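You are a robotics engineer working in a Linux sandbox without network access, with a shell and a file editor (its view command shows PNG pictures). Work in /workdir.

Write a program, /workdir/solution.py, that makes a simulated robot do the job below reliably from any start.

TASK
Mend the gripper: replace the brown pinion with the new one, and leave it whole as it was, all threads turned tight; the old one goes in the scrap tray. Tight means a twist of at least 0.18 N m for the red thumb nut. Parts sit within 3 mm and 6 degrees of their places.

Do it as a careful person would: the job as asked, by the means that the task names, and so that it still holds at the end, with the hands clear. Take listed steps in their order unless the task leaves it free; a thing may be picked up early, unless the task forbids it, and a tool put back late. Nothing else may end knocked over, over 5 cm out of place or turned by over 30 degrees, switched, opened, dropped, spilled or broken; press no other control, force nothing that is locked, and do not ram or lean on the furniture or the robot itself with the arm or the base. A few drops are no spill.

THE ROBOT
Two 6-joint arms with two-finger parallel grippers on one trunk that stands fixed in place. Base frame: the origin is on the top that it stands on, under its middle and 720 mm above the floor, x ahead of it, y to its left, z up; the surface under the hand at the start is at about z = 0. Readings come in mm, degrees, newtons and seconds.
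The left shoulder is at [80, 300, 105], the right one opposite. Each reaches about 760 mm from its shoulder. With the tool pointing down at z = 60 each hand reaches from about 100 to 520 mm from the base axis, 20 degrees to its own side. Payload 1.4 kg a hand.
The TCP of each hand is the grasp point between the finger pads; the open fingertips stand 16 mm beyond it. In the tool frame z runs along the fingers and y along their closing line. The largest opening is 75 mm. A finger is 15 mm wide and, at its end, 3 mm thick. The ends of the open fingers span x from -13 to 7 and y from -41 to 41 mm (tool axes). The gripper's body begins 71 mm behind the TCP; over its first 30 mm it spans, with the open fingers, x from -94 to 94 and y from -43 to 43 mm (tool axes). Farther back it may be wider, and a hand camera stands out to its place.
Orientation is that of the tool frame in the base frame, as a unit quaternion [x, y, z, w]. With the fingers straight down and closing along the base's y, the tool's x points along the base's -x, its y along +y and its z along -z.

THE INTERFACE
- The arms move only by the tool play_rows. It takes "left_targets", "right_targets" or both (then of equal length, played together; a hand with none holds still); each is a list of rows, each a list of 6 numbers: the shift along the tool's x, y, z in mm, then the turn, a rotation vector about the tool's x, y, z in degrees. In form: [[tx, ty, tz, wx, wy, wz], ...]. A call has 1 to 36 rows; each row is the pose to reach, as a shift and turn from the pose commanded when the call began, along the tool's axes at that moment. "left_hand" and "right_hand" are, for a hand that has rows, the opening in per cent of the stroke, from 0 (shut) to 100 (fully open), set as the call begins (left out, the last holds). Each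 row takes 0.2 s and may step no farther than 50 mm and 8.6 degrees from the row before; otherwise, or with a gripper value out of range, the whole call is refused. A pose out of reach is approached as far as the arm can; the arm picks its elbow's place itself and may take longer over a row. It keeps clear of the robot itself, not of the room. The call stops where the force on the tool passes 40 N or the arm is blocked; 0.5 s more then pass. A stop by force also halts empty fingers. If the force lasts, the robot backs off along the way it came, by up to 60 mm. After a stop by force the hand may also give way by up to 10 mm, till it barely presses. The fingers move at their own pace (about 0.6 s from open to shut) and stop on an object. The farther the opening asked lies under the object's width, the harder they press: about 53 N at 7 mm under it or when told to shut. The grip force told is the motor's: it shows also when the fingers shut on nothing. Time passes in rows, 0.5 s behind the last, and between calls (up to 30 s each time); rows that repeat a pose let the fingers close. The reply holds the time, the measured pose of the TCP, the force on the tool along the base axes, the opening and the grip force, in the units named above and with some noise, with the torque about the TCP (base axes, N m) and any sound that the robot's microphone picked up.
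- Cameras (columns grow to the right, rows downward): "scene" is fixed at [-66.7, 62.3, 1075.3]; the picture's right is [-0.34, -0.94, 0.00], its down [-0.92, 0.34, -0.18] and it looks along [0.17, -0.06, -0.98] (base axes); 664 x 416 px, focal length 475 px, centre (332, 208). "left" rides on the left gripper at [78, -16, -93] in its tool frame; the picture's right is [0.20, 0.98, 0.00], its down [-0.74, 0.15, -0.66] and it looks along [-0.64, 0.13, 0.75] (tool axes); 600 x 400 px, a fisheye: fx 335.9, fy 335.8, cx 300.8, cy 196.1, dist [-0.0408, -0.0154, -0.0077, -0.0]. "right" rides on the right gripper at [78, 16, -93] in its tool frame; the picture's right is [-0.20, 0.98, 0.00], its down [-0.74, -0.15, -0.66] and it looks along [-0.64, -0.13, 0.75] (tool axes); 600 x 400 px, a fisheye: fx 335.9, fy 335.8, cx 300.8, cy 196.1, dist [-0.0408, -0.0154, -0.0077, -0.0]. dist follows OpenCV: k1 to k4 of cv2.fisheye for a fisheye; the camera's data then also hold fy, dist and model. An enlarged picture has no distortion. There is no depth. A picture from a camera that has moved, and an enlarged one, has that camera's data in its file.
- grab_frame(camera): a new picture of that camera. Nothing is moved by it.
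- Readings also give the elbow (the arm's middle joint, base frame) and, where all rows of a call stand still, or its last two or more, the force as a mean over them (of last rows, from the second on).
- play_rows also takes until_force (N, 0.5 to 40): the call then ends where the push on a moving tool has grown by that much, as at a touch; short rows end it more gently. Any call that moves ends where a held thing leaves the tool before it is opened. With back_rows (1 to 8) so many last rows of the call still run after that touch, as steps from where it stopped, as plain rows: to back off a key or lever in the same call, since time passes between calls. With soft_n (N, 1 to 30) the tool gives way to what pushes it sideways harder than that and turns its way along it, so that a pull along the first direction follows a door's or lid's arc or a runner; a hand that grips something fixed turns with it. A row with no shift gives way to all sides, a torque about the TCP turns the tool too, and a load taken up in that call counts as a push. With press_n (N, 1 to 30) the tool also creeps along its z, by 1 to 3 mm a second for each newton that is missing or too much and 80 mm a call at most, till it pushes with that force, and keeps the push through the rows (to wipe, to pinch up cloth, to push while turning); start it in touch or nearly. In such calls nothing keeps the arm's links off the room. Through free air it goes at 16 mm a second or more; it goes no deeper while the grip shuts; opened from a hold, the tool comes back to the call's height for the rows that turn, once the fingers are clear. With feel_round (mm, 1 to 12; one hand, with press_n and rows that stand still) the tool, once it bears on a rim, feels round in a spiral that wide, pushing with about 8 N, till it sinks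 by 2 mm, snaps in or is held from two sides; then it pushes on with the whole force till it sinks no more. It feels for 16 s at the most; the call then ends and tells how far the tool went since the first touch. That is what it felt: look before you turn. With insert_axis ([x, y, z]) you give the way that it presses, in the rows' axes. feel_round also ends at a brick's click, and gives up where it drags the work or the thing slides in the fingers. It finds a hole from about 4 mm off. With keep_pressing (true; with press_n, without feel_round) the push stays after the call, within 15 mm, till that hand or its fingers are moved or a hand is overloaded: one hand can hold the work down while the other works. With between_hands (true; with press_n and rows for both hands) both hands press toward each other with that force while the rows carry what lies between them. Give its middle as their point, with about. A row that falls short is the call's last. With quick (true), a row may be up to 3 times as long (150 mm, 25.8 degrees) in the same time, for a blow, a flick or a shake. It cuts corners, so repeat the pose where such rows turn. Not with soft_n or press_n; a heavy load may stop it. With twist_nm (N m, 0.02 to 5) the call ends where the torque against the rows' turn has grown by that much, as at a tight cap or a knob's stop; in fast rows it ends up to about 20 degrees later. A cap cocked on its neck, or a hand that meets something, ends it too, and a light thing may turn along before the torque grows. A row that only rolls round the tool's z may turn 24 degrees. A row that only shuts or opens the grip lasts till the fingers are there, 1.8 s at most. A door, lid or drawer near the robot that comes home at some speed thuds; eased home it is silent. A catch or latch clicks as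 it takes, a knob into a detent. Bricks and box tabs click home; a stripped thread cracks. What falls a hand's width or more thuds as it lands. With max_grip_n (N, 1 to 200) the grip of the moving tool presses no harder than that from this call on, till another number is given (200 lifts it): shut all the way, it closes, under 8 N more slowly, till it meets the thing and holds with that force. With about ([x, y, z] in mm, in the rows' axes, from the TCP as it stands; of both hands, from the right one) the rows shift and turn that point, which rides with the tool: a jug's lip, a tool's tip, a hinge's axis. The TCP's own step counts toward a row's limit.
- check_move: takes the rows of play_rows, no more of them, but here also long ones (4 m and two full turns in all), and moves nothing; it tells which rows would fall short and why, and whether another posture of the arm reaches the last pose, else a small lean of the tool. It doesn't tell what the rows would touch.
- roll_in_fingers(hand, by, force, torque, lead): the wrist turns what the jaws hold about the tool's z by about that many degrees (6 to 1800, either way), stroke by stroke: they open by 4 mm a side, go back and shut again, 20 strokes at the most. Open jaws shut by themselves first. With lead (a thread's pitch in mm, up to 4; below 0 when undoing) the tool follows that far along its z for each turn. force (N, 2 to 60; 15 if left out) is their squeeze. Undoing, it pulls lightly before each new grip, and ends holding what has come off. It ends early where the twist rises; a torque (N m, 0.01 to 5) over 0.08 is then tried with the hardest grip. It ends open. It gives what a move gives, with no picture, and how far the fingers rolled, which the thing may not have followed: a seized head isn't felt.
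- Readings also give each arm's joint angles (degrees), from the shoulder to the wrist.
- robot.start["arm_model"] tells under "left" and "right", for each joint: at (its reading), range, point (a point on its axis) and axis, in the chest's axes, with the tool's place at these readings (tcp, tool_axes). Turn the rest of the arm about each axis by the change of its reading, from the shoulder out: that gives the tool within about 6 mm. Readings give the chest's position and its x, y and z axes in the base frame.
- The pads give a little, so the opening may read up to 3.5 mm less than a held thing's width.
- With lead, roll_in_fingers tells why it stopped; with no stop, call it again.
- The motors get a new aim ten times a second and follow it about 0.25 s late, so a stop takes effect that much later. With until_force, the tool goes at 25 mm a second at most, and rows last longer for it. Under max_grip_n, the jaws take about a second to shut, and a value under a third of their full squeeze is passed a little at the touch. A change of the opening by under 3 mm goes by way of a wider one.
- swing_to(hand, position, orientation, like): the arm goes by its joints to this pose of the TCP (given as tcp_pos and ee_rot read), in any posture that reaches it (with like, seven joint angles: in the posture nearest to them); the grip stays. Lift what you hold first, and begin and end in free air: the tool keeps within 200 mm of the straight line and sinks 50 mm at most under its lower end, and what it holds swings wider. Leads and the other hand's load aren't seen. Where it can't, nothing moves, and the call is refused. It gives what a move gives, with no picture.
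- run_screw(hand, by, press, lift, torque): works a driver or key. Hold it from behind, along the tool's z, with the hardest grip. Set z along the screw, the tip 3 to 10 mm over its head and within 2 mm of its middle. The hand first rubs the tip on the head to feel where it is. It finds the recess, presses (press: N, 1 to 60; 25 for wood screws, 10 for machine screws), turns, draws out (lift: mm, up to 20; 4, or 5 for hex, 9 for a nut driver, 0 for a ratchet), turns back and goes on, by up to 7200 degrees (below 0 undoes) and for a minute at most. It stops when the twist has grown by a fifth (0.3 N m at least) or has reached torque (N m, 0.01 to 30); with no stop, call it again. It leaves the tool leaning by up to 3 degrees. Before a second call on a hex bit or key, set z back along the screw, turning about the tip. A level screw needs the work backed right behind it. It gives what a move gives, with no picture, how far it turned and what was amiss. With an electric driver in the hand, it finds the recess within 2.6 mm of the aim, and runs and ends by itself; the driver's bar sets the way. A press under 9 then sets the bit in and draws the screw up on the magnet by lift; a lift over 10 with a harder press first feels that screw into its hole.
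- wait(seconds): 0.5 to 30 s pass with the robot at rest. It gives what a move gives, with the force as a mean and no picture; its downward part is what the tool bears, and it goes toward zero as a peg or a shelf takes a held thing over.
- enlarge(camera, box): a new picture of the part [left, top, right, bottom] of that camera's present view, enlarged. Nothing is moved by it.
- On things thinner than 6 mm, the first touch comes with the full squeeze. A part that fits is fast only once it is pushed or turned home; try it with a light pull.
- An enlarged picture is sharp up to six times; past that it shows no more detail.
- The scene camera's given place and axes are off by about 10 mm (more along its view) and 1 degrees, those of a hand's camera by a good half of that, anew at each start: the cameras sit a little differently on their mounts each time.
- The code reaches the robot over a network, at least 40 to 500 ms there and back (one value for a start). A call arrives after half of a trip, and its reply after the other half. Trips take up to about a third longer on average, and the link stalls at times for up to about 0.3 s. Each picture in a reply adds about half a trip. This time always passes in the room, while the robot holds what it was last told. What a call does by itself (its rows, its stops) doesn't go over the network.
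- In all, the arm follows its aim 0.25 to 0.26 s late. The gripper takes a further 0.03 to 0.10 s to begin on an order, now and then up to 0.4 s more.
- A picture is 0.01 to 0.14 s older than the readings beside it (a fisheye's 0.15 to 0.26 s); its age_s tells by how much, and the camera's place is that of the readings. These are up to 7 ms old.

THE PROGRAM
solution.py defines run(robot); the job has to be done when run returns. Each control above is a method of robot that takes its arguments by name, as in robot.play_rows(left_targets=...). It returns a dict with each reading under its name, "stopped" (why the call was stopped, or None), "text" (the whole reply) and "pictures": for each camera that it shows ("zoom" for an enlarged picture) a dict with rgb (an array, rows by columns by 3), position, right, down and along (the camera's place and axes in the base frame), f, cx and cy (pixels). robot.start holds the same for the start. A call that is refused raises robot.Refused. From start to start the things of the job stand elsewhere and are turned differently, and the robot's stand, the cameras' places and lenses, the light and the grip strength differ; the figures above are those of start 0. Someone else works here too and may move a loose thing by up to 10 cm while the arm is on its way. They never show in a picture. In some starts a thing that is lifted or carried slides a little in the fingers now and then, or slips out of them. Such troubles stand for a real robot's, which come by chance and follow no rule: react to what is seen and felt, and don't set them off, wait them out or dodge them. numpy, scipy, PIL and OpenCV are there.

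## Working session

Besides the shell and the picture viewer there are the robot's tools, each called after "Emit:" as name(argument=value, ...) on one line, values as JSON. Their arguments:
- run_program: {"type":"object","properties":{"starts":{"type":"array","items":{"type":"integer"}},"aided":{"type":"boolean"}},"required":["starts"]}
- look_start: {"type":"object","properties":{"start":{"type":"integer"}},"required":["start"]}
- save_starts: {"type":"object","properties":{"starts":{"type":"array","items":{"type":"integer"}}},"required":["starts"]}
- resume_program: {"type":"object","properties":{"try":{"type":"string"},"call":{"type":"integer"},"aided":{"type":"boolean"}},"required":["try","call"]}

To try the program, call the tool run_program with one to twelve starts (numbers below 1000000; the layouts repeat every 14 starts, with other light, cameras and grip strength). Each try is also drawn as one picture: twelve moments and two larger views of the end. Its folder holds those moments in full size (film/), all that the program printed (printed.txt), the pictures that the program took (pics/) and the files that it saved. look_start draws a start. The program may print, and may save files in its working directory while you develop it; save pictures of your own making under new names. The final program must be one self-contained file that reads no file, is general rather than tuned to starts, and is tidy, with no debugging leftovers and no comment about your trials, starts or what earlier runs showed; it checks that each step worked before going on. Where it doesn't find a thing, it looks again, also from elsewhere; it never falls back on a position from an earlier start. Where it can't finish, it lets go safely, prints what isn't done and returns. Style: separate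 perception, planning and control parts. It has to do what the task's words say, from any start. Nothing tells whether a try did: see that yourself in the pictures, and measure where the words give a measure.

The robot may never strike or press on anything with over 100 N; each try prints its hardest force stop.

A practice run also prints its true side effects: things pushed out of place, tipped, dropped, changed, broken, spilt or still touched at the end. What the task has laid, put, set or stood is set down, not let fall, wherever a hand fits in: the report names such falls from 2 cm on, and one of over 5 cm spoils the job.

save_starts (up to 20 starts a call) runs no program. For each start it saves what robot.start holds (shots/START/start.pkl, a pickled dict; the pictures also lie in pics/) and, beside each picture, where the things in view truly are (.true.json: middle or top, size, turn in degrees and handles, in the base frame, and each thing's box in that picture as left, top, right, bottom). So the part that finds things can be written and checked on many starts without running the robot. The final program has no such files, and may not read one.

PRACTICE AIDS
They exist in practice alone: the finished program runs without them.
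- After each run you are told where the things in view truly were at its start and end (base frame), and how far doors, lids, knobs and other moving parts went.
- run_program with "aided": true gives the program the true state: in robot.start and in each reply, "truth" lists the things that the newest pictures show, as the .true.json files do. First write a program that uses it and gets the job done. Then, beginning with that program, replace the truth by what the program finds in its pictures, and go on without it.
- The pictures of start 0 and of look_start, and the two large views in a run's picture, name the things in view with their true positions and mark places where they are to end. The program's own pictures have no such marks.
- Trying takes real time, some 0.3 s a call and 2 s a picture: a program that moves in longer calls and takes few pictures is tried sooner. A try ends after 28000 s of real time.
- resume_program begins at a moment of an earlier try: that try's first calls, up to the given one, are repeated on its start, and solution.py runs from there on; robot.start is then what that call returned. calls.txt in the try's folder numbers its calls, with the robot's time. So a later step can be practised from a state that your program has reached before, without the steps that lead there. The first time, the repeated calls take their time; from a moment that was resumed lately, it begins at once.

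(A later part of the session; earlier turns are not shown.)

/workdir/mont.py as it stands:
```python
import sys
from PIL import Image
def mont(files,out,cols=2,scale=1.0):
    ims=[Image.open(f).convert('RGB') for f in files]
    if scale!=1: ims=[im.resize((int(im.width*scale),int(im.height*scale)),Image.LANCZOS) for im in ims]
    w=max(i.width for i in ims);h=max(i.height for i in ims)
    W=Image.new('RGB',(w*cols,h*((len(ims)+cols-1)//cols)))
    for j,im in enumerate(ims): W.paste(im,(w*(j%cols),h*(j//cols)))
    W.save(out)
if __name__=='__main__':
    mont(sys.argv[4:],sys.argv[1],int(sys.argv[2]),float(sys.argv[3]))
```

View /tmp/m.png

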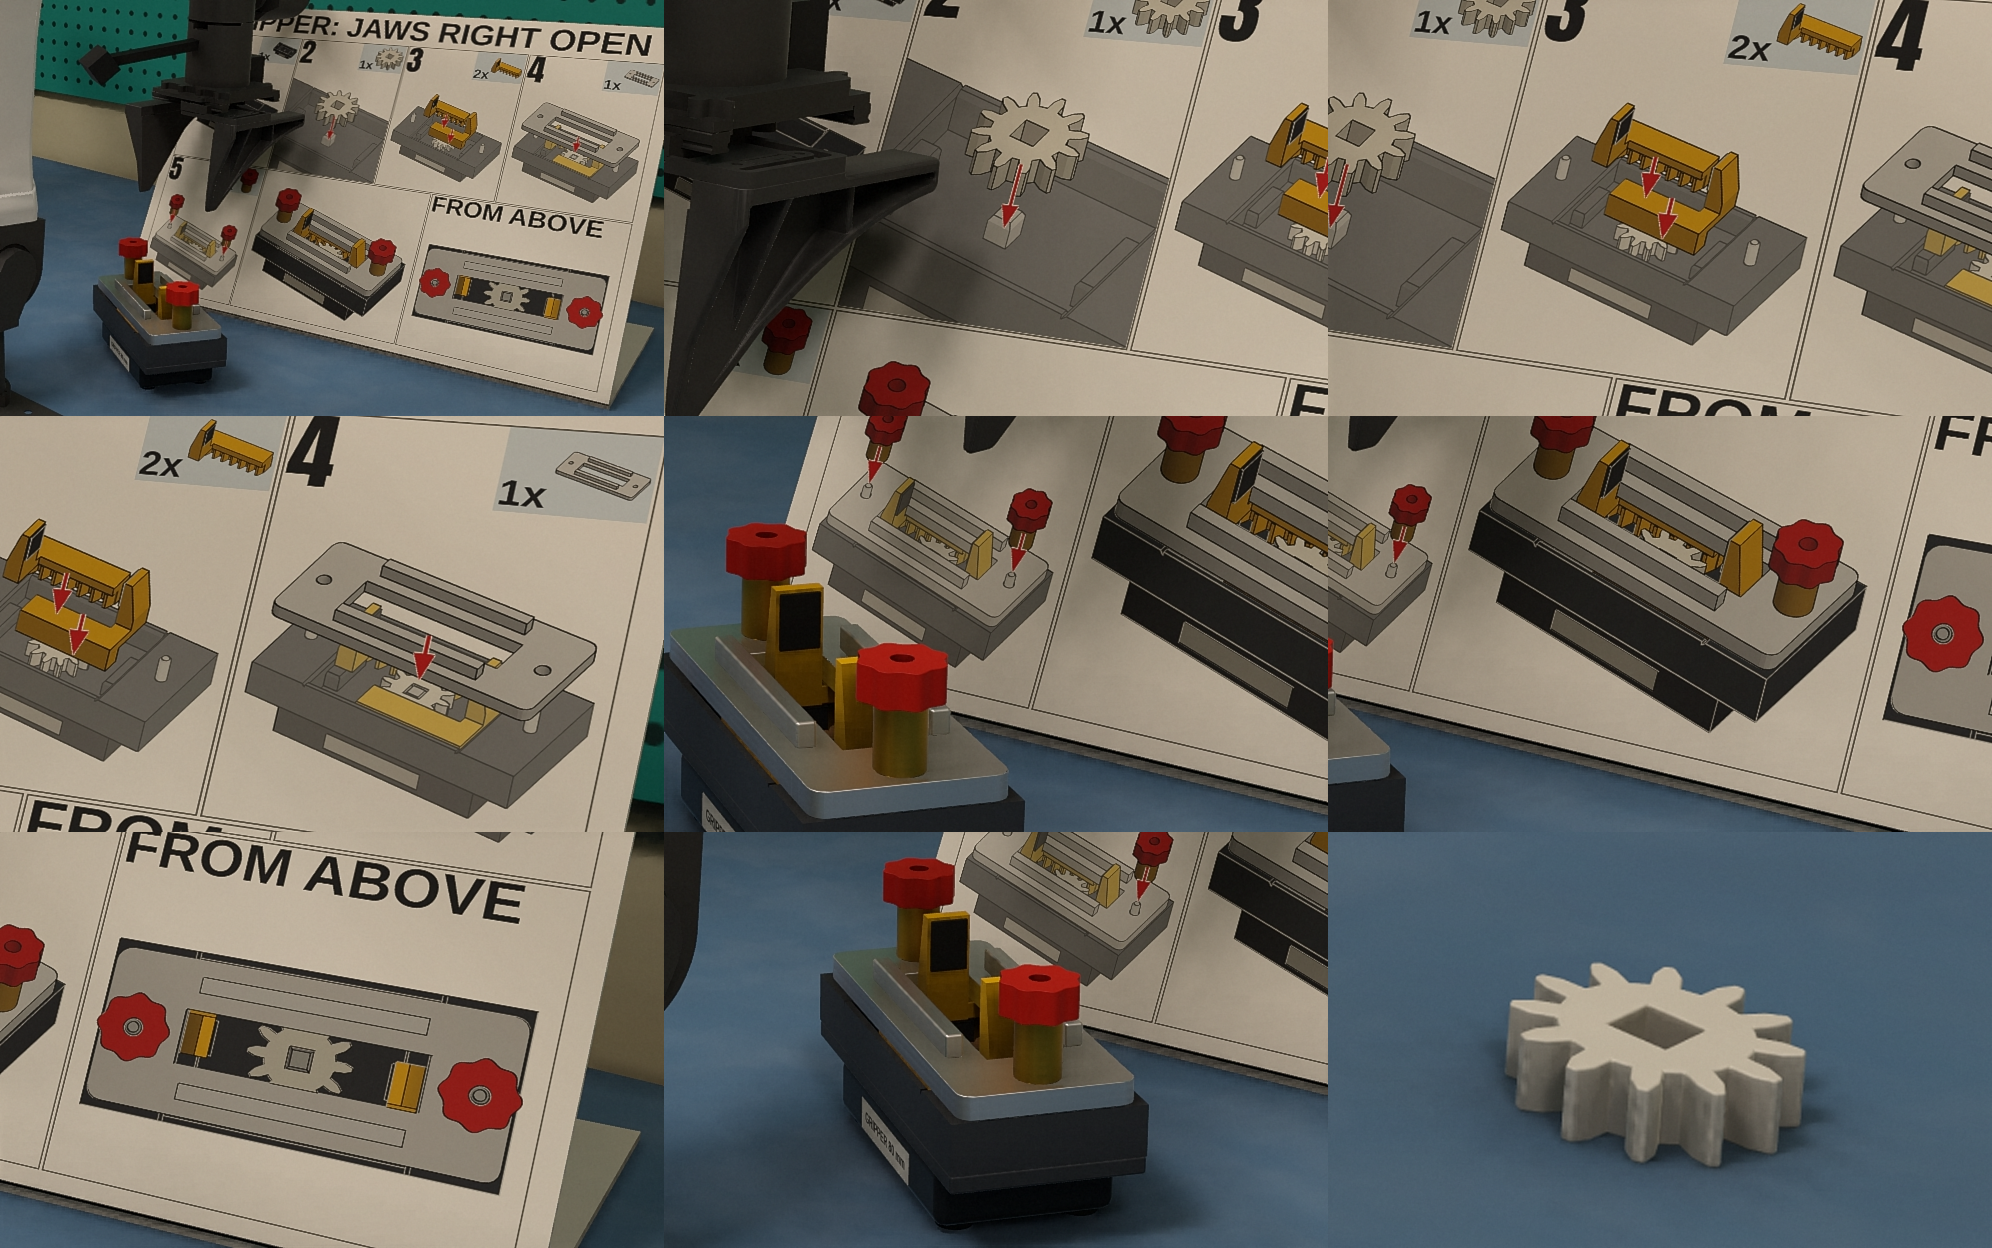

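```bash
cd /workdir; cat > dev.py <<'EOF'
import numpy as np, pickle, time
from scipy.spatial.transform import Rotation as Rot
def down(yaw=0,tilt=0,side=0):
    """tool pointing down, camera on the -x side for yaw 0; tilt>0 makes camera look more straight down"""
    R0=np.diag([-1.,1,-1])
    return Rot.from_euler('z',yaw,degrees=True).as_matrix()@R0@Rot.from_euler('yx',[tilt,side],degrees=True).as_matrix()
class A:
    def __init__(s,robot,side):
        s.r=robot;s.side=side;s.last=robot.start
        s.p=np.array(robot.start[side+'_tcp_pos'],float);s.R=Rot.from_quat(robot.start[side+'_ee_rot']).as_matrix()
        s.log=[]
    def read(s):
        return np.array(s.last[s.side+'_tcp_pos']),Rot.from_quat(s.last[s.side+'_ee_rot']).as_matrix()
    def move(s,p,R=None,step=30,astep=7,hold=2,grip=None,**kw):
        p=np.array(p,float);R=s.R if R is None else R
        d=s.R.T@(p-s.p);w=Rot.from_matrix(s.R.T@R).as_rotvec(degrees=True)
        n=int(max(1,np.ceil(np.linalg.norm(d)/step),np.ceil(np.linalg.norm(w)/astep)))
        rows=[list(np.r_[d,w]*(i+1)/n) for i in range(n)];rows+=[rows[-1]]*hold
        a={s.side+'_targets':rows}
        if grip is not None:a[s.side+'_hand']=grip
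        r=s.r.play_rows(**a,**kw);s.last=r;s.p=p;s.R=R
        q,Q=s.read()
        print('cmd',p.round(1),'err',(q-p).round(1),Rot.from_matrix(Q@R.T).as_rotvec(degrees=True).round(1),'F',r[s.side+'_force'],'w',r[s.side+'_gripper_width'],'stop',r['stopped'],'J',r[s.side+'_joint angles'])
        s.log.append(dict(kind='move',p=p,R=R,r=r))
        return r
    def pic(s,cam=None):
        r=s.r.grab_frame(camera=cam or s.side);s.log.append(dict(kind='pic',r=r));return r
    def zoom(s,box,cam=None):
        r=s.r.enlarge(camera=cam or s.side,box=box);s.log.append(dict(kind='zoom',box=box,r=r));return r
    def save(s,name='log.pkl'):
        pickle.dump(s.log,open(name,'wb'))
EOF
cat > solution.py <<'EOF'
import sys,os
print(os.getcwd(), os.listdir('.'))
sys.path.insert(0,'/workdir')
from dev import *
def run(robot):
    a=A(robot,'right')
    r=a.move([280,-320,180],down(0))
    print(r['text']); print(r.keys(), r['pictures'].keys())
    r=a.move([217,-350,150],down(-28))
    r=a.pic()
    print(r['text']); print(r.keys(), r['pictures'].keys())
    a.zoom([200,0,400,200])
    r=a.move([217,-350,110],down(-28))
    r=a.pic()
    r=a.zoom([150,30,450,230])
    print(r['text']); print({k:(v.shape if k=='rgb' else v) for k,v in r['pictures']['zoom'].items()})
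    r=a.move([270,-380,115],down(-28,25))
    r=a.pic()
    a.zoom([150,60,450,260])
    a.save()
EOF
```

```text
(no output)
```

Emit:
run_program(starts=[4], aided=true)

```text
start 4: the program ran to its end; ended at 11 s after 10 calls; force stops 0; side effects: none; picture: runs/003_start4/film.png
truly, at the start (base frame, mm): gripper body middle [217.0, -350.0, 31.0], turned -118.0 degrees; new pinion middle [235.0, -560.0, 5.0], turned -5.0 degrees; yellow jaw middle [233.0, -345.0, 52.0], turned -118.0 degrees; yellow jaw middle [202.0, -356.0, 52.0], turned 62.0 degrees; slotted cover middle [217.0, -350.0, 53.0], turned -118.0 degrees; red thumb nut middle [245.0, -299.0, 69.0], turned -118.0 degrees; red thumb nut middle [190.0, -401.0, 69.0], turned -118.0 degrees; brown pinion middle [217.0, -350.0, 33.0], turned -118.0 degrees; leaflet middle [451.0, -411.0, 133.0], turned -80.0 degrees; scrap tray middle [115.0, 76.0, 14.0], turned -83.0 degrees
truly, at the end (base frame, mm): gripper body middle [217.0, -350.0, 31.0], turned -118.0 degrees; new pinion middle [235.0, -560.0, 5.0], turned -5.0 degrees; yellow jaw middle [233.0, -345.0, 52.0], turned -118.0 degrees; yellow jaw middle [202.0, -356.0, 52.0], turned 62.0 degrees; slotted cover middle [217.0, -350.0, 53.0], turned -118.0 degrees; red thumb nut middle [245.0, -299.0, 69.0], turned -118.0 degrees; red thumb nut middle [190.0, -401.0, 69.0], turned -118.0 degrees; brown pinion middle [217.0, -350.0, 33.0], turned -118.0 degrees; leaflet middle [451.0, -411.0, 133.0], turned -80.0 degrees; scrap tray middle [115.0, 76.0, 14.0], turned -83.0 degrees
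/workdir/runs/003_start4 ['.link', 'solution.py', 'printed.txt', 'pics']
cmd [ 280. -320.  180.] err [ 1.1  1.8 -5.6] [0.2 0.6 0.1] F [-0.7, 0.6, -2.3] w 75.1 stop None J [-4.0, 0.0, 0.0, 93.5, 87.1, 89.9, -4.1]
time: 1.7
left_tcp_pos: [398.9, 295.1, 117.0]
left_ee_rot: [-0.001, 1.0, -0.003, -0.005]
left_force: [-0.4, -1.2, -0.1]
left_mean force: [0.25, -0.46, 0.04]
left_ft_torque: [0.02, 0.02, 0.0]
left_gripper_width: 75.1
left_gripper_force: 0.0
left_joint angles: [0.5, 25.4, 0.0, 75.2, 79.9, 89.6, 0.6]
left_elbow: [193.1, 299.0, 342.9]
right_tcp_pos: [281.1, -318.2, 174.4]
right_ee_rot: [-0.001, 1.0, 0.002, -0.005]
right_force: [-0.7, 0.6, -2.3]
right_mean force: [-0.47, 1.14, -3.12]
right_ft_torque: [0.01, -0.04, -0.06]
right_gripper_width: 75.1
right_gripper_force: 0.0
right_joint angles: [-4.0, 0.0, 0.0, 93.5, 87.1, 89.9, -4.1]
right_elbow: [79.9, -300.8, 369.0]
right joints allow a turn about the tool's z of: [70.0, -60.0]
chest position: [-0.0, -0.1, 104.9]
chest axes: [[1.0, 0.0, 0.0], [0.0, 1.0, 0.0], [0.0, 0.0, 1.0]]
dict_keys(['stopped', 'text', 'time', 'left_tcp_pos', 'left_ee_rot', 'left_force', 'left_mean force', 'left_ft_torque', 'left_gripper_width', 'left_gripper_force', 'left_joint angles', 'left_elbow', 'right_tcp_pos', 'right_ee_rot', 'right_force', 'right_mean force', 'right_ft_torque', 'right_gripper_width', 'right_gripper_force', 'right_joint angles', 'right_elbow', "right joints allow a turn about the tool's z of", 'chest position', 'chest axes', 'truth', 'pictures']) dict_keys([])
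cmd [ 217. -350.  150.] err [1.1 1.1 0.4] [0.2 0.3 0.5] F [2.7, -0.1, 2.4] w 75.1 stop None J [-19.4, -13.3, 0.0, 110.5, 83.0, 90.0, 8.1]
taken
dict_keys(['stopped', 'text', 'taken', 'truth', 'pictures']) dict_keys(['right'])
cmd [ 217. -350.  110.] err [0.2 0.6 1. ] [0.2 0.2 0.3] F [3.3, -0.3, 1.6] w 75.1 stop None J [-19.6, -13.7, 0.0, 119.8, 74.2, 90.0, 8.1]
1.64 times; it has an f, cx and cy of its own
{'position': array([ 156.5, -299.1,  204.5]), 'right': array([ 0.6371,  0.7708, -0.0029]), 'down': array([ 0.5852, -0.4812,  0.6527]), 'along': array([ 0.5016, -0.4175, -0.7577]), 'f': 551.3, 'cx': 301.8, 'cy': 435.9, 'age_s': 0.258, 'rgb': (600, 600, 3)}
cmd [ 270. -380.  115.] err [-12.3   7.2  -2.6] [-3.1 -4.8  0.2] F [-4.2, 2.1, -1.1] w 75.1 stop None J [-22.4, 13.5, 0.0, 98.7, 87.1, 88.6, 5.2]
```

```bash
cd /workdir; ls runs/003_start4 runs/003_start4/pics; python3 mont.py /tmp/m.png 3 1 runs/003_start4/pics/00[1-6]*.png
```

```text
runs/003_start4:
calls.txt
film
film.png
log.pkl
pics
printed.txt
solution.py

runs/003_start4/pics:
000_left.json
000_left.png
000_right.json
000_right.png
000_scene.json
000_scene.png
003_right.json
003_right.png
004_zoom.json
004_zoom.png
007_right.json
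007_right.png
008_zoom.json
008_zoom.png
010_right.json
010_right.png
011_zoom.json
011_zoom.png
```

View /tmp/m.png

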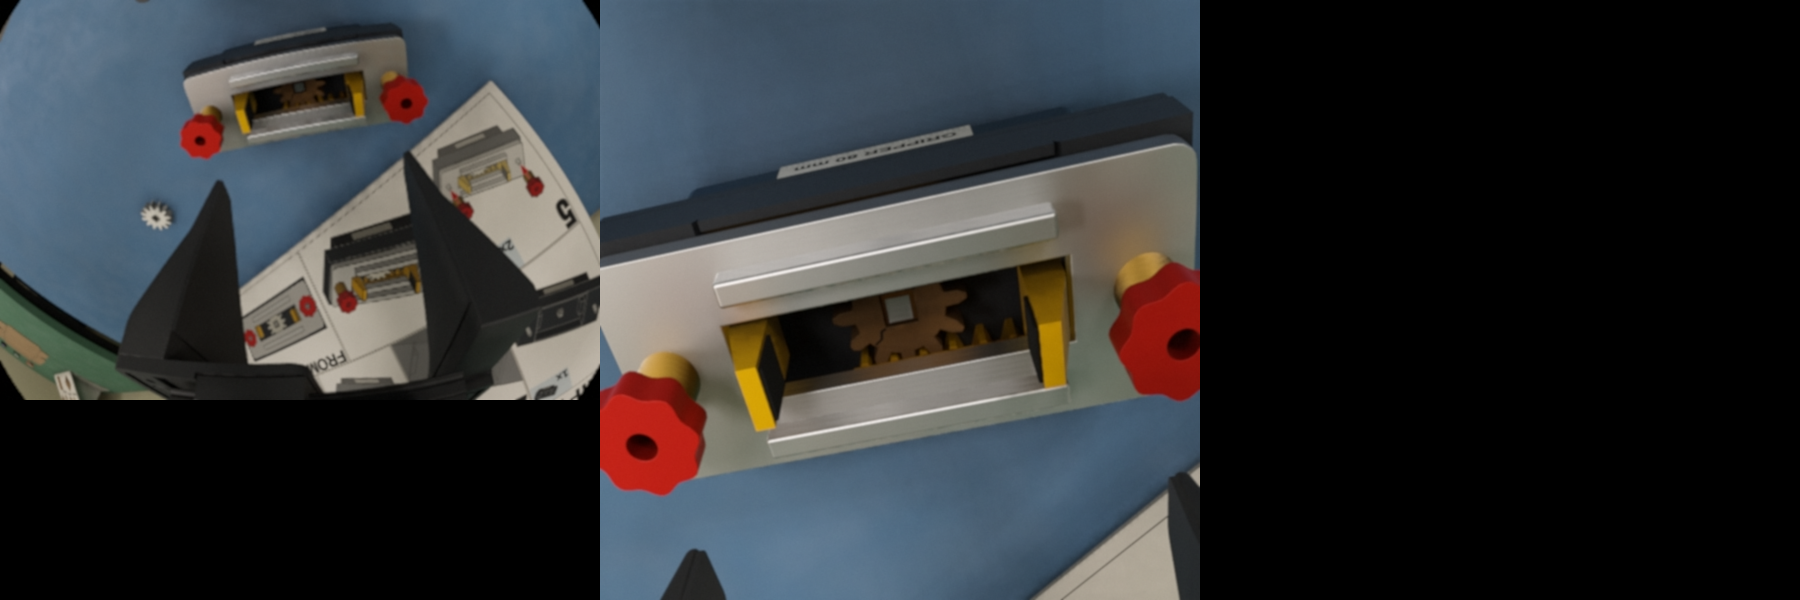

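```bash
cd /workdir; python3 mont.py /tmp/m.png 2 1 runs/003_start4/pics/{007_right,010_right,008_zoom,011_zoom}.png; cat runs/003_start4/calls.txt; cat runs/003_start4/pics/{007_right,008_zoom,004_zoom}.json;  python3 -c "
import pickle
L=pickle.load(open('runs/003_start4/log.pkl','rb'))
for l in L: print(l['kind'], l['r'].get('truth'))
" | cut -c1-1500
```

```text
1 1.7 s play_rows
2 3.9 s play_rows
3 4.2 s grab_frame
4 4.8 s enlarge
5 6.6 s play_rows
6 6.9 s grab_frame
7 7.5 s enlarge
8 9.3 s play_rows
9 9.7 s grab_frame
10 10.2 s enlarge
{"position": [156.5, -299.1, 204.5], "right": [0.6371, 0.7709, -0.0029], "down": [0.5852, -0.4812, 0.6527], "along": [0.5017, -0.4175, -0.7577], "f": 335.9, "cx": 300.8, "cy": 196.1, "fy": 335.8, "dist": [-0.0408, -0.0154, -0.0077, -0.0], "model": "fisheye", "age_s": 0.251}{"position": [156.5, -299.1, 204.5], "right": [0.6371, 0.7708, -0.0029], "down": [0.5852, -0.4812, 0.6527], "along": [0.5016, -0.4175, -0.7577], "f": 551.3, "cx": 301.8, "cy": 435.9, "age_s": 0.258}{"position": [157.3, -299.2, 244.0], "right": [0.6343, 0.773, -0.0024], "down": [0.5866, -0.4792, 0.6529], "along": [0.5036, -0.4155, -0.7574], "f": 833.1, "cx": 302.4, "cy": 589.2, "age_s": 0.236}move [{'name': 'gripper body', 'centre': [217.0, -350.0, 31.0], 'size': [140.0, 64.0, 61.0], 'yaw': -118.0, 'tilt': 0, 'foot_top_z': [0.0, 61.0]}, {'name': 'new pinion', 'centre': [235.0, -560.0, 5.0], 'size': [35.0, 35.0, 10.0], 'yaw': -5.0, 'tilt': 0, 'foot_top_z': [0.0, 10.0]}, {'name': 'yellow jaw', 'centre': [233.0, -345.0, 52.0], 'size': [55.0, 34.0, 48.0], 'yaw': -118.0, 'tilt': 0, 'foot_top_z': [28.0, 76.0]}, {'name': 'yellow jaw', 'centre': [202.0, -356.0, 52.0], 'size': [55.0, 34.0, 48.0], 'yaw': 62.0, 'tilt': 0, 'foot_top_z': [28.0, 76.0]}, {'name': 'slotted cover',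 'centre': [217.0, -350.0, 53.0], 'size': [136.0, 58.0, 16.0], 'yaw': -118.0, 'tilt': 0, 'foot_top_z': [45.0, 61.0]}, {'name': 'red thumb nut', 'centre': [245.0, -299.0, 69.0], 'size': [26.0, 26.0, 32.0], 'yaw': -118.0, 'tilt': 0, 'foot_top_z': [53.0, 85.0]}, {'name': 'red thumb nut', 'centre': [190.0, -401.0, 69.0], 'size': [26.0, 26.0, 32.0], 'yaw': -118.0, 'tilt': 0, 'foot_top_z': [53.0, 85.0]}, {'name': 'brown pinion', 'centre': [217.0, -350.0, 33.0], 'size': [35.0, 35.0, 10.0], 'yaw': -118.0, 'tilt': 0, 'foot_top_z': [28.0, 38.0]}, {'name': 'leaflet', 'centre': [451.0, -411.0, 133.0], 'size': [420.0, 193.0, 265.0], 'yaw': -80.0, 'tilt': 0, 'foot_top_z': [0.0, 265.0]}, {'name': 'scrap tray', 'centre': [115.0, 76.0, 14.0], 'size': [130.0, 90.0, 28.0], 'yaw': -83.0, 'tilt': 0, 'foot_top_z': [0.0, 28.0]}]
move [{'name': 'gripper body', 'centre': [217.0, -350.0, 31.0], 'size': [140.0, 64.0, 61.0], 'yaw': -118.0, 'tilt': 0, 'foot_top_z': [0.0, 61.0]}, {'name': 'new pinion', 'centre': [235.0, -560.0, 5.0], 'size': [35.0, 35.0, 10.0], 'yaw': -5.0, 'tilt': 0, 'foot_top_z': [0.0, 10.0]}, {'name': 'yellow jaw', 'centre': [233.0, -345.0, 52.0], 'size': [55.0, 34.0, 48.0], 'yaw': -118.0, 'tilt': 0, 'foot_top_z': [28.0, 76.0]}, {'name': 'yellow jaw', 'centre': [202.0, -356.0, 52.0], 'size': [55.0, 34.0, 48.0], 'yaw': 62.0, 'tilt': 0, 'foot_top_z': [28.0, 76.0]}, {'name': 'slotted cover', 'centre': [217.0, -350.0, 53.0], 'size': [136.0, 58.0, 16.0], 'yaw': -118.0, 'tilt': 0, 'foot_top_z': [45.0, 61.0]}, {'name': 'red thumb nut', 'centre': [245.0, -299.0, 69.0], 'size': [26.0, 26.0, 32.0], 'yaw': -118.0, 'tilt': 0, 'foot_top_z': [53.0, 85.0]}, {'name': 'red thumb nut', 'centre': [190.0, -401.0, 69.0], 'size': [26.0, 26.0, 32.0], 'yaw': -118.0, 'tilt': 0, 'foot_top_z': [53.0, 85.0]},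 {'name': 'brown pinion', 'centre': [217.0, -350.0, 33.0], 'size': [35.0, 35.0, 10.0], 'yaw': -118.0, 'tilt': 0, 'foot_top_z': [28.0, 38.0]}, {'name': 'leaflet', 'centre': [451.0, -411.0, 133.0], 'size': [420.0, 193.0, 265.0], 'yaw': -80.0, 'tilt': 0, 'foot_top_z': [0.0, 265.0]}, {'name': 'scrap tray', 'centre': [115.0, 76.0, 14.0], 'size': [130.0, 90.0, 28.0], 'yaw': -83.0, 'tilt': 0, 'foot_top_z': [0.0, 28.0]}]
pic [{'name': 'gripper body', 'centre': [217.0, -350.0, 31.0], 'size': [140.0, 64.0, 61.0], 'yaw': -118.0, 'tilt': 0, 'foot_top_z': [0.0, 61.0]}, {'name': 'new pinion', 'centre': [235.0, -560.0, 5.0], 'size': [35.0, 35.0, 10.0], 'yaw': -5.0, 'tilt': 0, 'foot_top_z': [0.0, 10.0]}, {'name': 'yellow jaw', 'centre': [233.0, -345.0, 52.0], 'size': [55.0, 34.0, 48.0], 'yaw': -118.0, 'tilt': 0, 'foot_top_z': [28.0, 76.0]}, {'name': 'yellow jaw', 'centre': [202.0, -356.0, 52.0], 'size': [55.0, 34.0, 48.0], 'yaw': 62.0, 'tilt': 0, 'foot_top_z': [28.0, 76.0]}, {'name': 'slotted cover', 'centre': [217.0, -350.0, 53.0], 'size': [136.0, 58.0, 16.0], 'yaw': -118.0, 'tilt': 0, 'foot_top_z': [45.0, 61.0]}, {'name': 'red thumb nut', 'centre': [245.0, -299.0, 69.0], 'size': [26.0, 26.0, 32.0], 'yaw': -118.0, 'tilt': 0, 'foot_top_z': [53.0, 85.0]}, {'name': 'red thumb nut', 'centre': [190.0, -401.0, 69.0], 'size': [26.0, 26.0, 32.0], 'yaw': -118.0, 'tilt': 0, 'foot_top_z': [53.0, 85.0]}, {'name': 'brown pinion', 'centre': [217.0, -350.0, 33.0], 'size': [35.0, 35.0, 10.0], 'yaw': -118.0, 'tilt': 0, 'foot_top_z': [28.0, 38.0]}, {'name': 'leaflet', 'centre': [451.0, -411.0, 133.0], 'size': [420.0, 193.0, 265.0], 'yaw': -80.0, 'tilt': 0, 'foot_top_z': [0.0, 265.0]}, {'name': 'scrap tray', 'centre': [115.0, 76.0, 14.0], 'size': [130.0, 90.0, 28.0], 'yaw': -83.0, 'tilt': 0, 'foot_top_z':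 [0.0, 28.0]}]
zoom [{'name': 'gripper body', 'centre': [217.0, -350.0, 31.0], 'size': [140.0, 64.0, 61.0], 'yaw': -118.0, 'tilt': 0, 'foot_top_z': [0.0, 61.0]}, {'name': 'new pinion', 'centre': [235.0, -560.0, 5.0], 'size': [35.0, 35.0, 10.0], 'yaw': -5.0, 'tilt': 0, 'foot_top_z': [0.0, 10.0]}, {'name': 'yellow jaw', 'centre': [233.0, -345.0, 52.0], 'size': [55.0, 34.0, 48.0], 'yaw': -118.0, 'tilt': 0, 'foot_top_z': [28.0, 76.0]}, {'name': 'yellow jaw', 'centre': [202.0, -356.0, 52.0], 'size': [55.0, 34.0, 48.0], 'yaw': 62.0, 'tilt': 0, 'foot_top_z': [28.0, 76.0]}, {'name': 'slotted cover', 'centre': [217.0, -350.0, 53.0], 'size': [136.0, 58.0, 16.0], 'yaw': -118.0, 'tilt': 0, 'foot_top_z': [45.0, 61.0]}, {'name': 'red thumb nut', 'centre': [245.0, -299.0, 69.0], 'size': [26.0, 26.0, 32.0], 'yaw': -118.0, 'tilt': 0, 'foot_top_z': [53.0, 85.0]}, {'name': 'red thumb nut', 'centre': [190.0, -401.0, 69.0], 'size': [26.0, 26.0, 32.0], 'yaw': -118.0, 'tilt': 0, 'foot_top_z': [53.0, 85.0]}, {'name': 'brown pinion', 'centre': [217.0, -350.0, 33.0], 'size': [35.0, 35.0, 10.0], 'yaw': -118.0, 'tilt': 0, 'foot_top_z': [28.0, 38.0]}, {'name': 'leaflet', 'centre': [451.0, -411.0, 133.0], 'size': [420.0, 193.0, 265.0], 'yaw': -80.0, 'tilt': 0, 'foot_top_z': [0.0, 265.0]}, {'name': 'scrap tray', 'centre': [115.0, 76.0, 14.0], 'size': [130.0, 90.0, 28.0], 'yaw': -83.0, 'tilt': 0, 'foot_top_z': [0.0, 28.0]}]
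move [{'name': 'gripper body', 'centre': [217.0, -350.0, 31.0], 'size': [140.0, 64.0, 61.0], 'yaw': -118.0, 'tilt': 0, 'foot_top_z': [0.0, 61.0]}, {'name': 'new pinion', 'centre': [235.0, -560.0, 5.0], 'size': [35.0, 35.0, 10.0], 'yaw': -5.0, 'tilt': 0, 'foot_top_z': [0.0, 10.0]}, {'name': 'yellow jaw', 'centre': [233.0, -345.0, 52.0], 'size': [55.0, 34.0, 48.0], 'yaw': -118.0, 'tilt': 0, 'foot_top_z': [28.0, 76.0]}, {'name': 'yellow jaw', 'centre': [202.0, -356.0, 52.0], 'size': [55.0, 34.0, 48.0], 'yaw': 62.0, 'tilt': 0, 'foot_top_z': [28.0, 76.0]}, {'name': 'slotted cover', 'centre': [217.0, -350.0, 53.0], 'size': [136.0, 58.0, 16.0], 'yaw': -118.0, 'tilt': 0, 'foot_top_z': [45.0, 61.0]}, {'name': 'red thumb nut', 'centre': [245.0, -299.0, 69.0], 'size': [26.0, 26.0, 32.0], 'yaw': -118.0, 'tilt': 0, 'foot_top_z': [53.0, 85.0]}, {'name': 'red thumb nut', 'centre': [190.0, -401.0, 69.0], 'size': [26.0, 26.0, 32.0], 'yaw': -118.0, 'tilt': 0, 'foot_top_z': [53.0, 85.0]}, {'name': 'brown pinion', 'centre': [217.0, -350.0, 33.0], 'size': [35.0, 35.0, 10.0], 'yaw': -118.0, 'tilt': 0, 'foot_top_z': [28.0, 38.0]}, {'name': 'leaflet', 'centre': [451.0, -411.0, 133.0], 'size': [420.0, 193.0, 265.0], 'yaw': -80.0, 'tilt': 0, 'foot_top_z': [0.0, 265.0]}, {'name': 'scrap tray', 'centre': [115.0, 76.0, 14.0], 'size': [130.0, 90.0, 28.0], 'yaw': -83.0, 'tilt': 0, 'foot_top_z': [0.0, 28.0]}]
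pic [{'name': 'gripper body', 'centre': [217.0, -350.0, 31.0], 'size': [140.0, 64.0, 61.0], 'yaw': -118.0, 'tilt': 0, 'foot_top_z': [0.0, 61.0]}, {'name': 'new pinion', 'centre': [235.0, -560.0, 5.0], 'size': [35.0, 35.0, 10.0], 'yaw': -5.0, 'tilt': 0, 'foot_top_z': [0.0, 10.0]}, {'name': 'yellow jaw', 'centre': [233.0, -345.0, 52.0], 'size': [55.0, 34.0, 48.0], 'yaw': -118.0, 'tilt': 0, 'foot_top_z': [28.0, 76.0]}, {'name': 'yellow jaw', 'centre': [202.0, -356.0, 52.0], 'size': [55.0, 34.0, 48.0], 'yaw': 62.0, 'tilt': 0, 'foot_top_z': [28.0, 76.0]}, {'name': 'slotted cover', 'centre': [217.0, -350.0, 53.0], 'size': [136.0, 58.0, 16.0], 'yaw': -118.0, 'tilt': 0, 'foot_top_z': [45.0, 61.0]}, {'name': 'red thumb nut', 'centre': [245.0, -299.0, 69.0], 'size': [26.0, 26.0, 32.0], 'yaw': -118.0, 'tilt': 0, 'foot_top_z': [53.0, 85.0]}, {'name': 'red thumb nut', 'centre': [190.0, -401.0, 69.0], 'size': [26.0, 26.0, 32.0], 'yaw': -118.0, 'tilt': 0, 'foot_top_z': [53.0, 85.0]}, {'name': 'brown pinion', 'centre': [217.0, -350.0, 33.0], 'size': [35.0, 35.0, 10.0], 'yaw': -118.0, 'tilt': 0, 'foot_top_z': [28.0, 38.0]}, {'name': 'leaflet', 'centre': [451.0, -411.0, 133.0], 'size': [420.0, 193.0, 265.0], 'yaw': -80.0, 'tilt': 0, 'foot_top_z': [0.0, 265.0]}, {'name': 'scrap tray', 'centre': [115.0, 76.0, 14.0], 'size': [130.0, 90.0, 28.0], 'yaw': -83.0, 'tilt': 0, 'foot_top_z': [0.0, 28.0]}]
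zoom [{'name': 'gripper body', 'centre': [217.0, -350.0, 31.0], 'size': [140.0, 64.0, 61.0], 'yaw': -118.0, 'tilt': 0, 'foot_top_z': [0.0, 61.0]}, {'name': 'new pinion', 'centre': [235.0, -560.0, 5.0], 'size': [35.0, 35.0, 10.0], 'yaw': -5.0, 'tilt': 0, 'foot_top_z': [0.0, 10.0]}, {'name': 'yellow jaw', 'centre': [233.0, -345.0, 52.0], 'size': [55.0, 34.0, 48.0], 'yaw': -118.0, 'tilt': 0, 'foot_top_z': [28.0, 76.0]}, {'name': 'yellow jaw', 'centre': [202.0, -356.0, 52.0], 'size': [55.0, 34.0, 48.0], 'yaw': 62.0, 'tilt': 0, 'foot_top_z': [28.0, 76.0]}, {'name': 'slotted cover', 'centre': [217.0, -350.0, 53.0], 'size': [136.0, 58.0, 16.0], 'yaw': -118.0, 'tilt': 0, 'foot_top_z': [45.0, 61.0]}, {'name': 'red thumb nut', 'centre': [245.0, -299.0, 69.0], 'size': [26.0, 26.0, 32.0], 'yaw': -118.0, 'tilt': 0, 'foot_top_z': [53.0, 85.0]}, {'name': 'red thumb nut', 'centre': [190.0, -401.0, 69.0], 'size': [26.0, 26.0, 32.0], 'yaw': -118.0, 'tilt': 0, 'foot_top_z': [53.0, 85.0]}, {'name': 'brown pinion', 'centre': [217.0, -350.0, 33.0], 'size': [35.0, 35.0, 10.0], 'yaw': -118.0, 'tilt': 0, 'foot_top_z': [28.0, 38.0]}, {'name': 'leaflet', 'centre': [451.0, -411.0, 133.0], 'size': [420.0, 193.0, 265.0], 'yaw': -80.0, 'tilt': 0, 'foot_top_z': [0.0, 265.0]}, {'name': 'scrap tray', 'centre': [115.0, 76.0, 14.0], 'size': [130.0, 90.0, 28.0], 'yaw': -83.0, 'tilt': 0, 'foot_top_z': [0.0, 28.0]}]
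move [{'name': 'gripper body', 'centre': [217.0, -350.0, 31.0], 'size': [140.0, 64.0, 61.0], 'yaw': -118.0, 'tilt': 0, 'foot_top_z': [0.0, 61.0]}, {'name': 'new pinion', 'centre': [235.0, -560.0, 5.0], 'size': [35.0, 35.0, 10.0], 'yaw': -5.0, 'tilt': 0, 'foot_top_z': [0.0, 10.0]}, {'name': 'yellow jaw', 'centre': [233.0, -345.0, 52.0], 'size': [55.0, 34.0, 48.0], 'yaw': -118.0, 'tilt': 0, 'foot_top_z': [28.0, 76.0]}, {'name': 'yellow jaw', 'centre': [202.0, -356.0, 52.0], 'size': [55.0, 34.0, 48.0], 'yaw': 62.0, 'tilt': 0, 'foot_top_z': [28.0, 76.0]}, {'name': 'slotted cover', 'centre': [217.0, -350.0, 53.0], 'size': [136.0, 58.0, 16.0], 'yaw': -118.0, 'tilt': 0, 'foot_top_z': [45.0, 61.0]}, {'name': 'red thumb nut', 'centre': [245.0, -299.0, 69.0], 'size': [26.0, 26.0, 32.0], 'yaw': -118.0, 'tilt': 0, 'foot_top_z': [53.0, 85.0]}, {'name': 'red thumb nut', 'centre': [190.0, -401.0, 69.0], 'size': [26.0, 26.0, 32.0], 'yaw': -118.0, 'tilt': 0, 'foot_top_z': [53.0, 85.0]}, {'name': 'brown pinion', 'centre': [217.0, -350.0, 33.0], 'size': [35.0, 35.0, 10.0], 'yaw': -118.0, 'tilt': 0, 'foot_top_z': [28.0, 38.0]}, {'name': 'leaflet', 'centre': [451.0, -411.0, 133.0], 'size': [420.0, 193.0, 265.0], 'yaw': -80.0, 'tilt': 0, 'foot_top_z': [0.0, 265.0]}, {'name': 'scrap tray', 'centre': [115.0, 76.0, 14.0], 'size': [130.0, 90.0, 28.0], 'yaw': -83.0, 'tilt': 0, 'foot_top_z': [0.0, 28.0]}]
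pic [{'name': 'gripper body', 'centre': [217.0, -350.0, 31.0], 'size': [140.0, 64.0, 61.0], 'yaw': -118.0, 'tilt': 0, 'foot_top_z': [0.0, 61.0]}, {'name': 'new pinion', 'centre': [235.0, -560.0, 5.0], 'size': [35.0, 35.0, 10.0], 'yaw': -5.0, 'tilt': 0, 'foot_top_z': [0.0, 10.0]}, {'name': 'yellow jaw', 'centre': [233.0, -345.0, 52.0], 'size': [55.0, 34.0, 48.0], 'yaw': -118.0, 'tilt': 0, 'foot_top_z': [28.0, 76.0]}, {'name': 'yellow jaw', 'centre': [202.0, -356.0, 52.0], 'size': [55.0, 34.0, 48.0], 'yaw': 62.0, 'tilt': 0, 'foot_top_z': [28.0, 76.0]}, {'name': 'slotted cover', 'centre': [217.0, -350.0, 53.0], 'size': [136.0, 58.0, 16.0], 'yaw': -118.0, 'tilt': 0, 'foot_top_z': [45.0, 61.0]}, {'name': 'red thumb nut', 'centre': [245.0, -299.0, 69.0], 'size': [26.0, 26.0, 32.0], 'yaw': -118.0, 'tilt': 0, 'foot_top_z': [53.0, 85.0]}, {'name': 'red thumb nut', 'centre': [190.0, -401.0, 69.0], 'size': [26.0, 26.0, 32.0], 'yaw': -118.0, 'tilt': 0, 'foot_top_z': [53.0, 85.0]}, {'name': 'brown pinion', 'centre': [217.0, -350.0, 33.0], 'size': [35.0, 35.0, 10.0], 'yaw': -118.0, 'tilt': 0, 'foot_top_z': [28.0, 38.0]}, {'name': 'leaflet', 'centre': [451.0, -411.0, 133.0], 'size': [420.0, 193.0, 265.0], 'yaw': -80.0, 'tilt': 0, 'foot_top_z': [0.0, 265.0]}, {'name': 'scrap tray', 'centre': [115.0, 76.0, 14.0], 'size': [130.0, 90.0, 28.0], 'yaw': -83.0, 'tilt': 0, 'foot_top_z': [0.0, 28.0]}]
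zoom [{'name': 'gripper body', 'centre': [217.0, -350.0, 31.0], 'size': [140.0, 64.0, 61.0], 'yaw': -118.0, 'tilt': 0, 'foot_top_z': [0.0, 61.0]}, {'name': 'new pinion', 'centre': [235.0, -560.0, 5.0], 'size': [35.0, 35.0, 10.0], 'yaw': -5.0, 'tilt': 0, 'foot_top_z': [0.0, 10.0]}, {'name': 'yellow jaw', 'centre': [233.0, -345.0, 52.0], 'size': [55.0, 34.0, 48.0], 'yaw': -118.0, 'tilt': 0, 'foot_top_z': [28.0, 76.0]}, {'name': 'yellow jaw', 'centre': [202.0, -356.0, 52.0], 'size': [55.0, 34.0, 48.0], 'yaw': 62.0, 'tilt': 0, 'foot_top_z': [28.0, 76.0]}, {'name': 'slotted cover', 'centre': [217.0, -350.0, 53.0], 'size': [136.0, 58.0, 16.0], 'yaw': -118.0, 'tilt': 0, 'foot_top_z': [45.0, 61.0]}, {'name': 'red thumb nut', 'centre': [245.0, -299.0, 69.0], 'size': [26.0, 26.0, 32.0], 'yaw': -118.0, 'tilt': 0, 'foot_top_z': [53.0, 85.0]}, {'name': 'red thumb nut', 'centre': [190.0, -401.0, 69.0], 'size': [26.0, 26.0, 32.0], 'yaw': -118.0, 'tilt': 0, 'foot_top_z': [53.0, 85.0]}, {'name': 'brown pinion', 'centre': [217.0, -350.0, 33.0], 'size': [35.0, 35.0, 10.0], 'yaw': -118.0, 'tilt': 0, 'foot_top_z': [28.0, 38.0]}, {'name': 'leaflet', 'centre': [451.0, -411.0, 133.0], 'size': [420.0, 193.0, 265.0], 'yaw': -80.0, 'tilt': 0, 'foot_top_z': [0.0, 265.0]}, {'name': 'scrap tray', 'centre': [115.0, 76.0, 14.0], 'size': [130.0, 90.0, 28.0], 'yaw': -83.0, 'tilt': 0, 'foot_top_z': [0.0, 28.0]}]
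```

View /tmp/m.png

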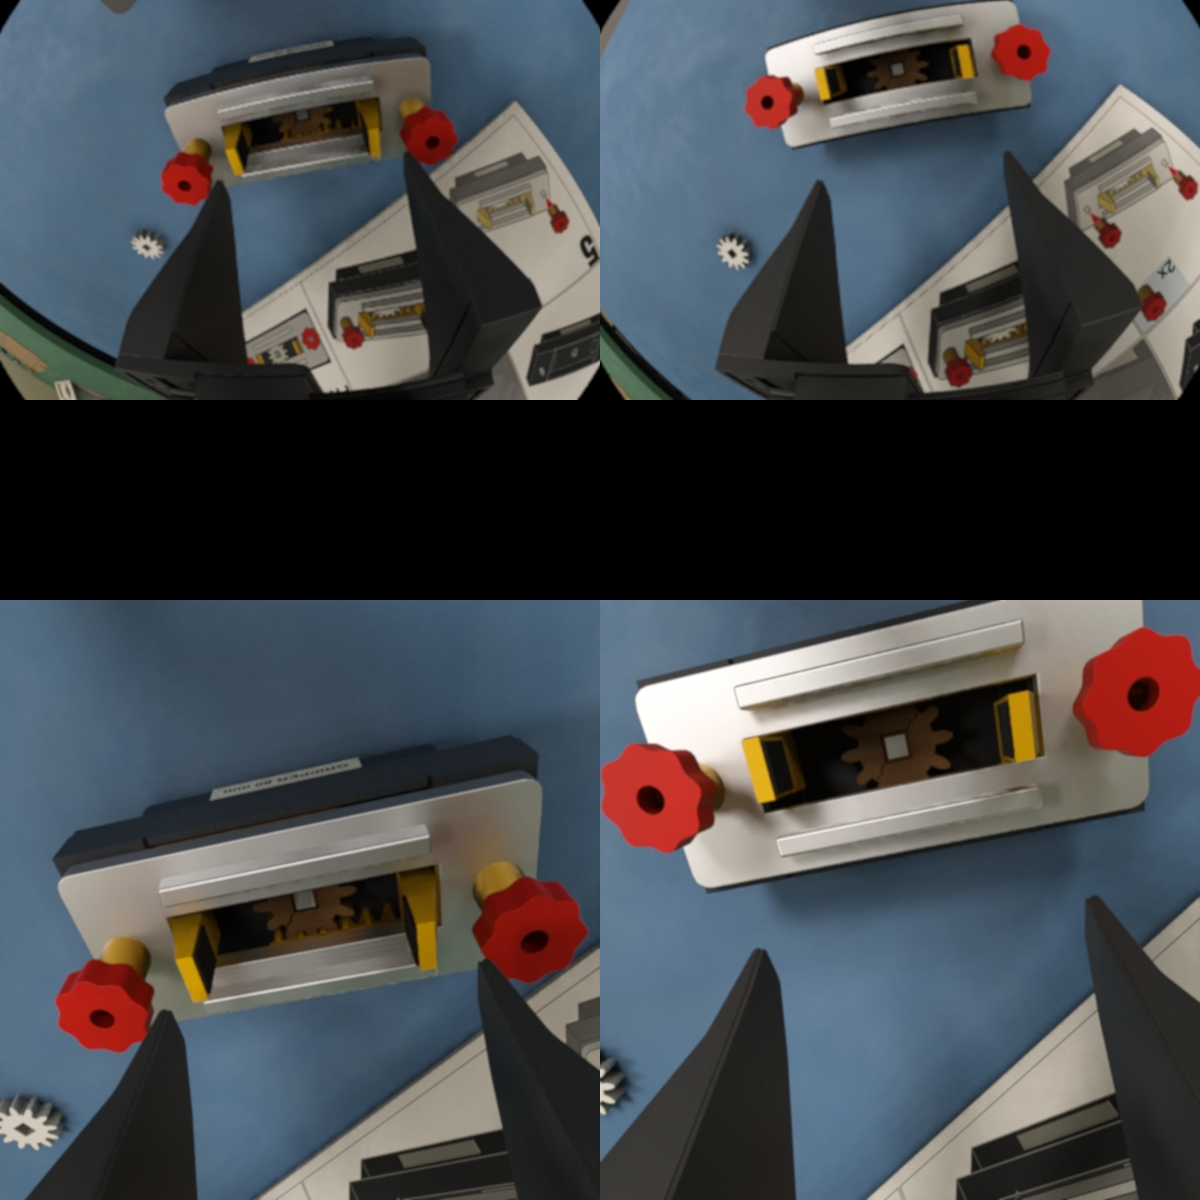

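```bash
cd /workdir; cat >> dev.py <<'EOF'
    def look(s,pts,margin=8):
        """enlarge round base-frame points using the nominal camera"""
        q,Q=s.read()
        sg=1 if s.side=='right' else -1
        C=np.array([[-.2*sg,.98,0],[-.74,-.15*sg,-.66],[-.64,-.13*sg,.75]]);c=np.array([78,16*sg,-93.])
        P=(((np.array(pts)-q)@Q)-c)@C.T
        r=np.hypot(P[:,0],P[:,1]);th=np.arctan2(r,P[:,2]);td=th*(1-.0408*th**2-.0154*th**4)
        uv=P[:,:2]/r[:,None]*td[:,None]*335.9+[300.8,196.1]
        lo=np.clip(uv.min(0)-margin,0,[590,390]);hi=np.clip(uv.max(0)+margin,10,[600,400])
        return s.zoom([int(lo[0]),int(lo[1]),int(hi[0]),int(hi[1])])
def thing(r,name):
    return [t for t in r['truth'] if t['name']==name]
def corners(t):
    c=np.array(t['centre']);h=np.array(t['size'])/2;R=Rot.from_euler('z',t['yaw'],degrees=True).as_matrix()
    return np.array([c+R@(h*[a,b,d]) for a in(-1,1) for b in(-1,1) for d in(-1,1)])
EOF
cat > solution.py <<'EOF'
import sys,os
sys.path.insert(0,'/workdir')
from dev import *
def run(robot):
    a=A(robot,'right')
    b=thing(robot.start,'gripper body')[0]; c=np.array(b['centre']); P=corners(b); P[1::2,2]=80; P[::2,2]=20
    a.move([260,-330,180],down(0))
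    def at(yaw,tilt,side,fwd,z):
        R=down(yaw,tilt,side); f=np.array([np.cos(np.radians(yaw)),np.sin(np.radians(yaw)),0])
        a.move([*(c+f*fwd)[:2],z],R); a.look(P)
    for yaw in (-28,-70,-118,-70,-28,20,62,20):
        at(yaw,0,0,0,125)
    at(-28,20,0,40,130)
    at(-28,-20,0,-60,110)
    at(-28,0,20,-20,130)
    at(-28,0,-20,-20,130)
    at(-28,-35,0,-60,90)
    a.move([200,-450,150],down(-70))
    for g in (100,60,30,0):
        a.move(a.p,grip=g,hold=4); a.pic(); a.zoom([150,100,450,300])
    a.zoom([250,120,350,220])
    a.move(a.p,grip=100,hold=4);a.zoom([180,150,260,230]);a.zoom([370,130,450,210])
    a.pic('scene')
    a.save()
EOF
```

```text
(no output)
```

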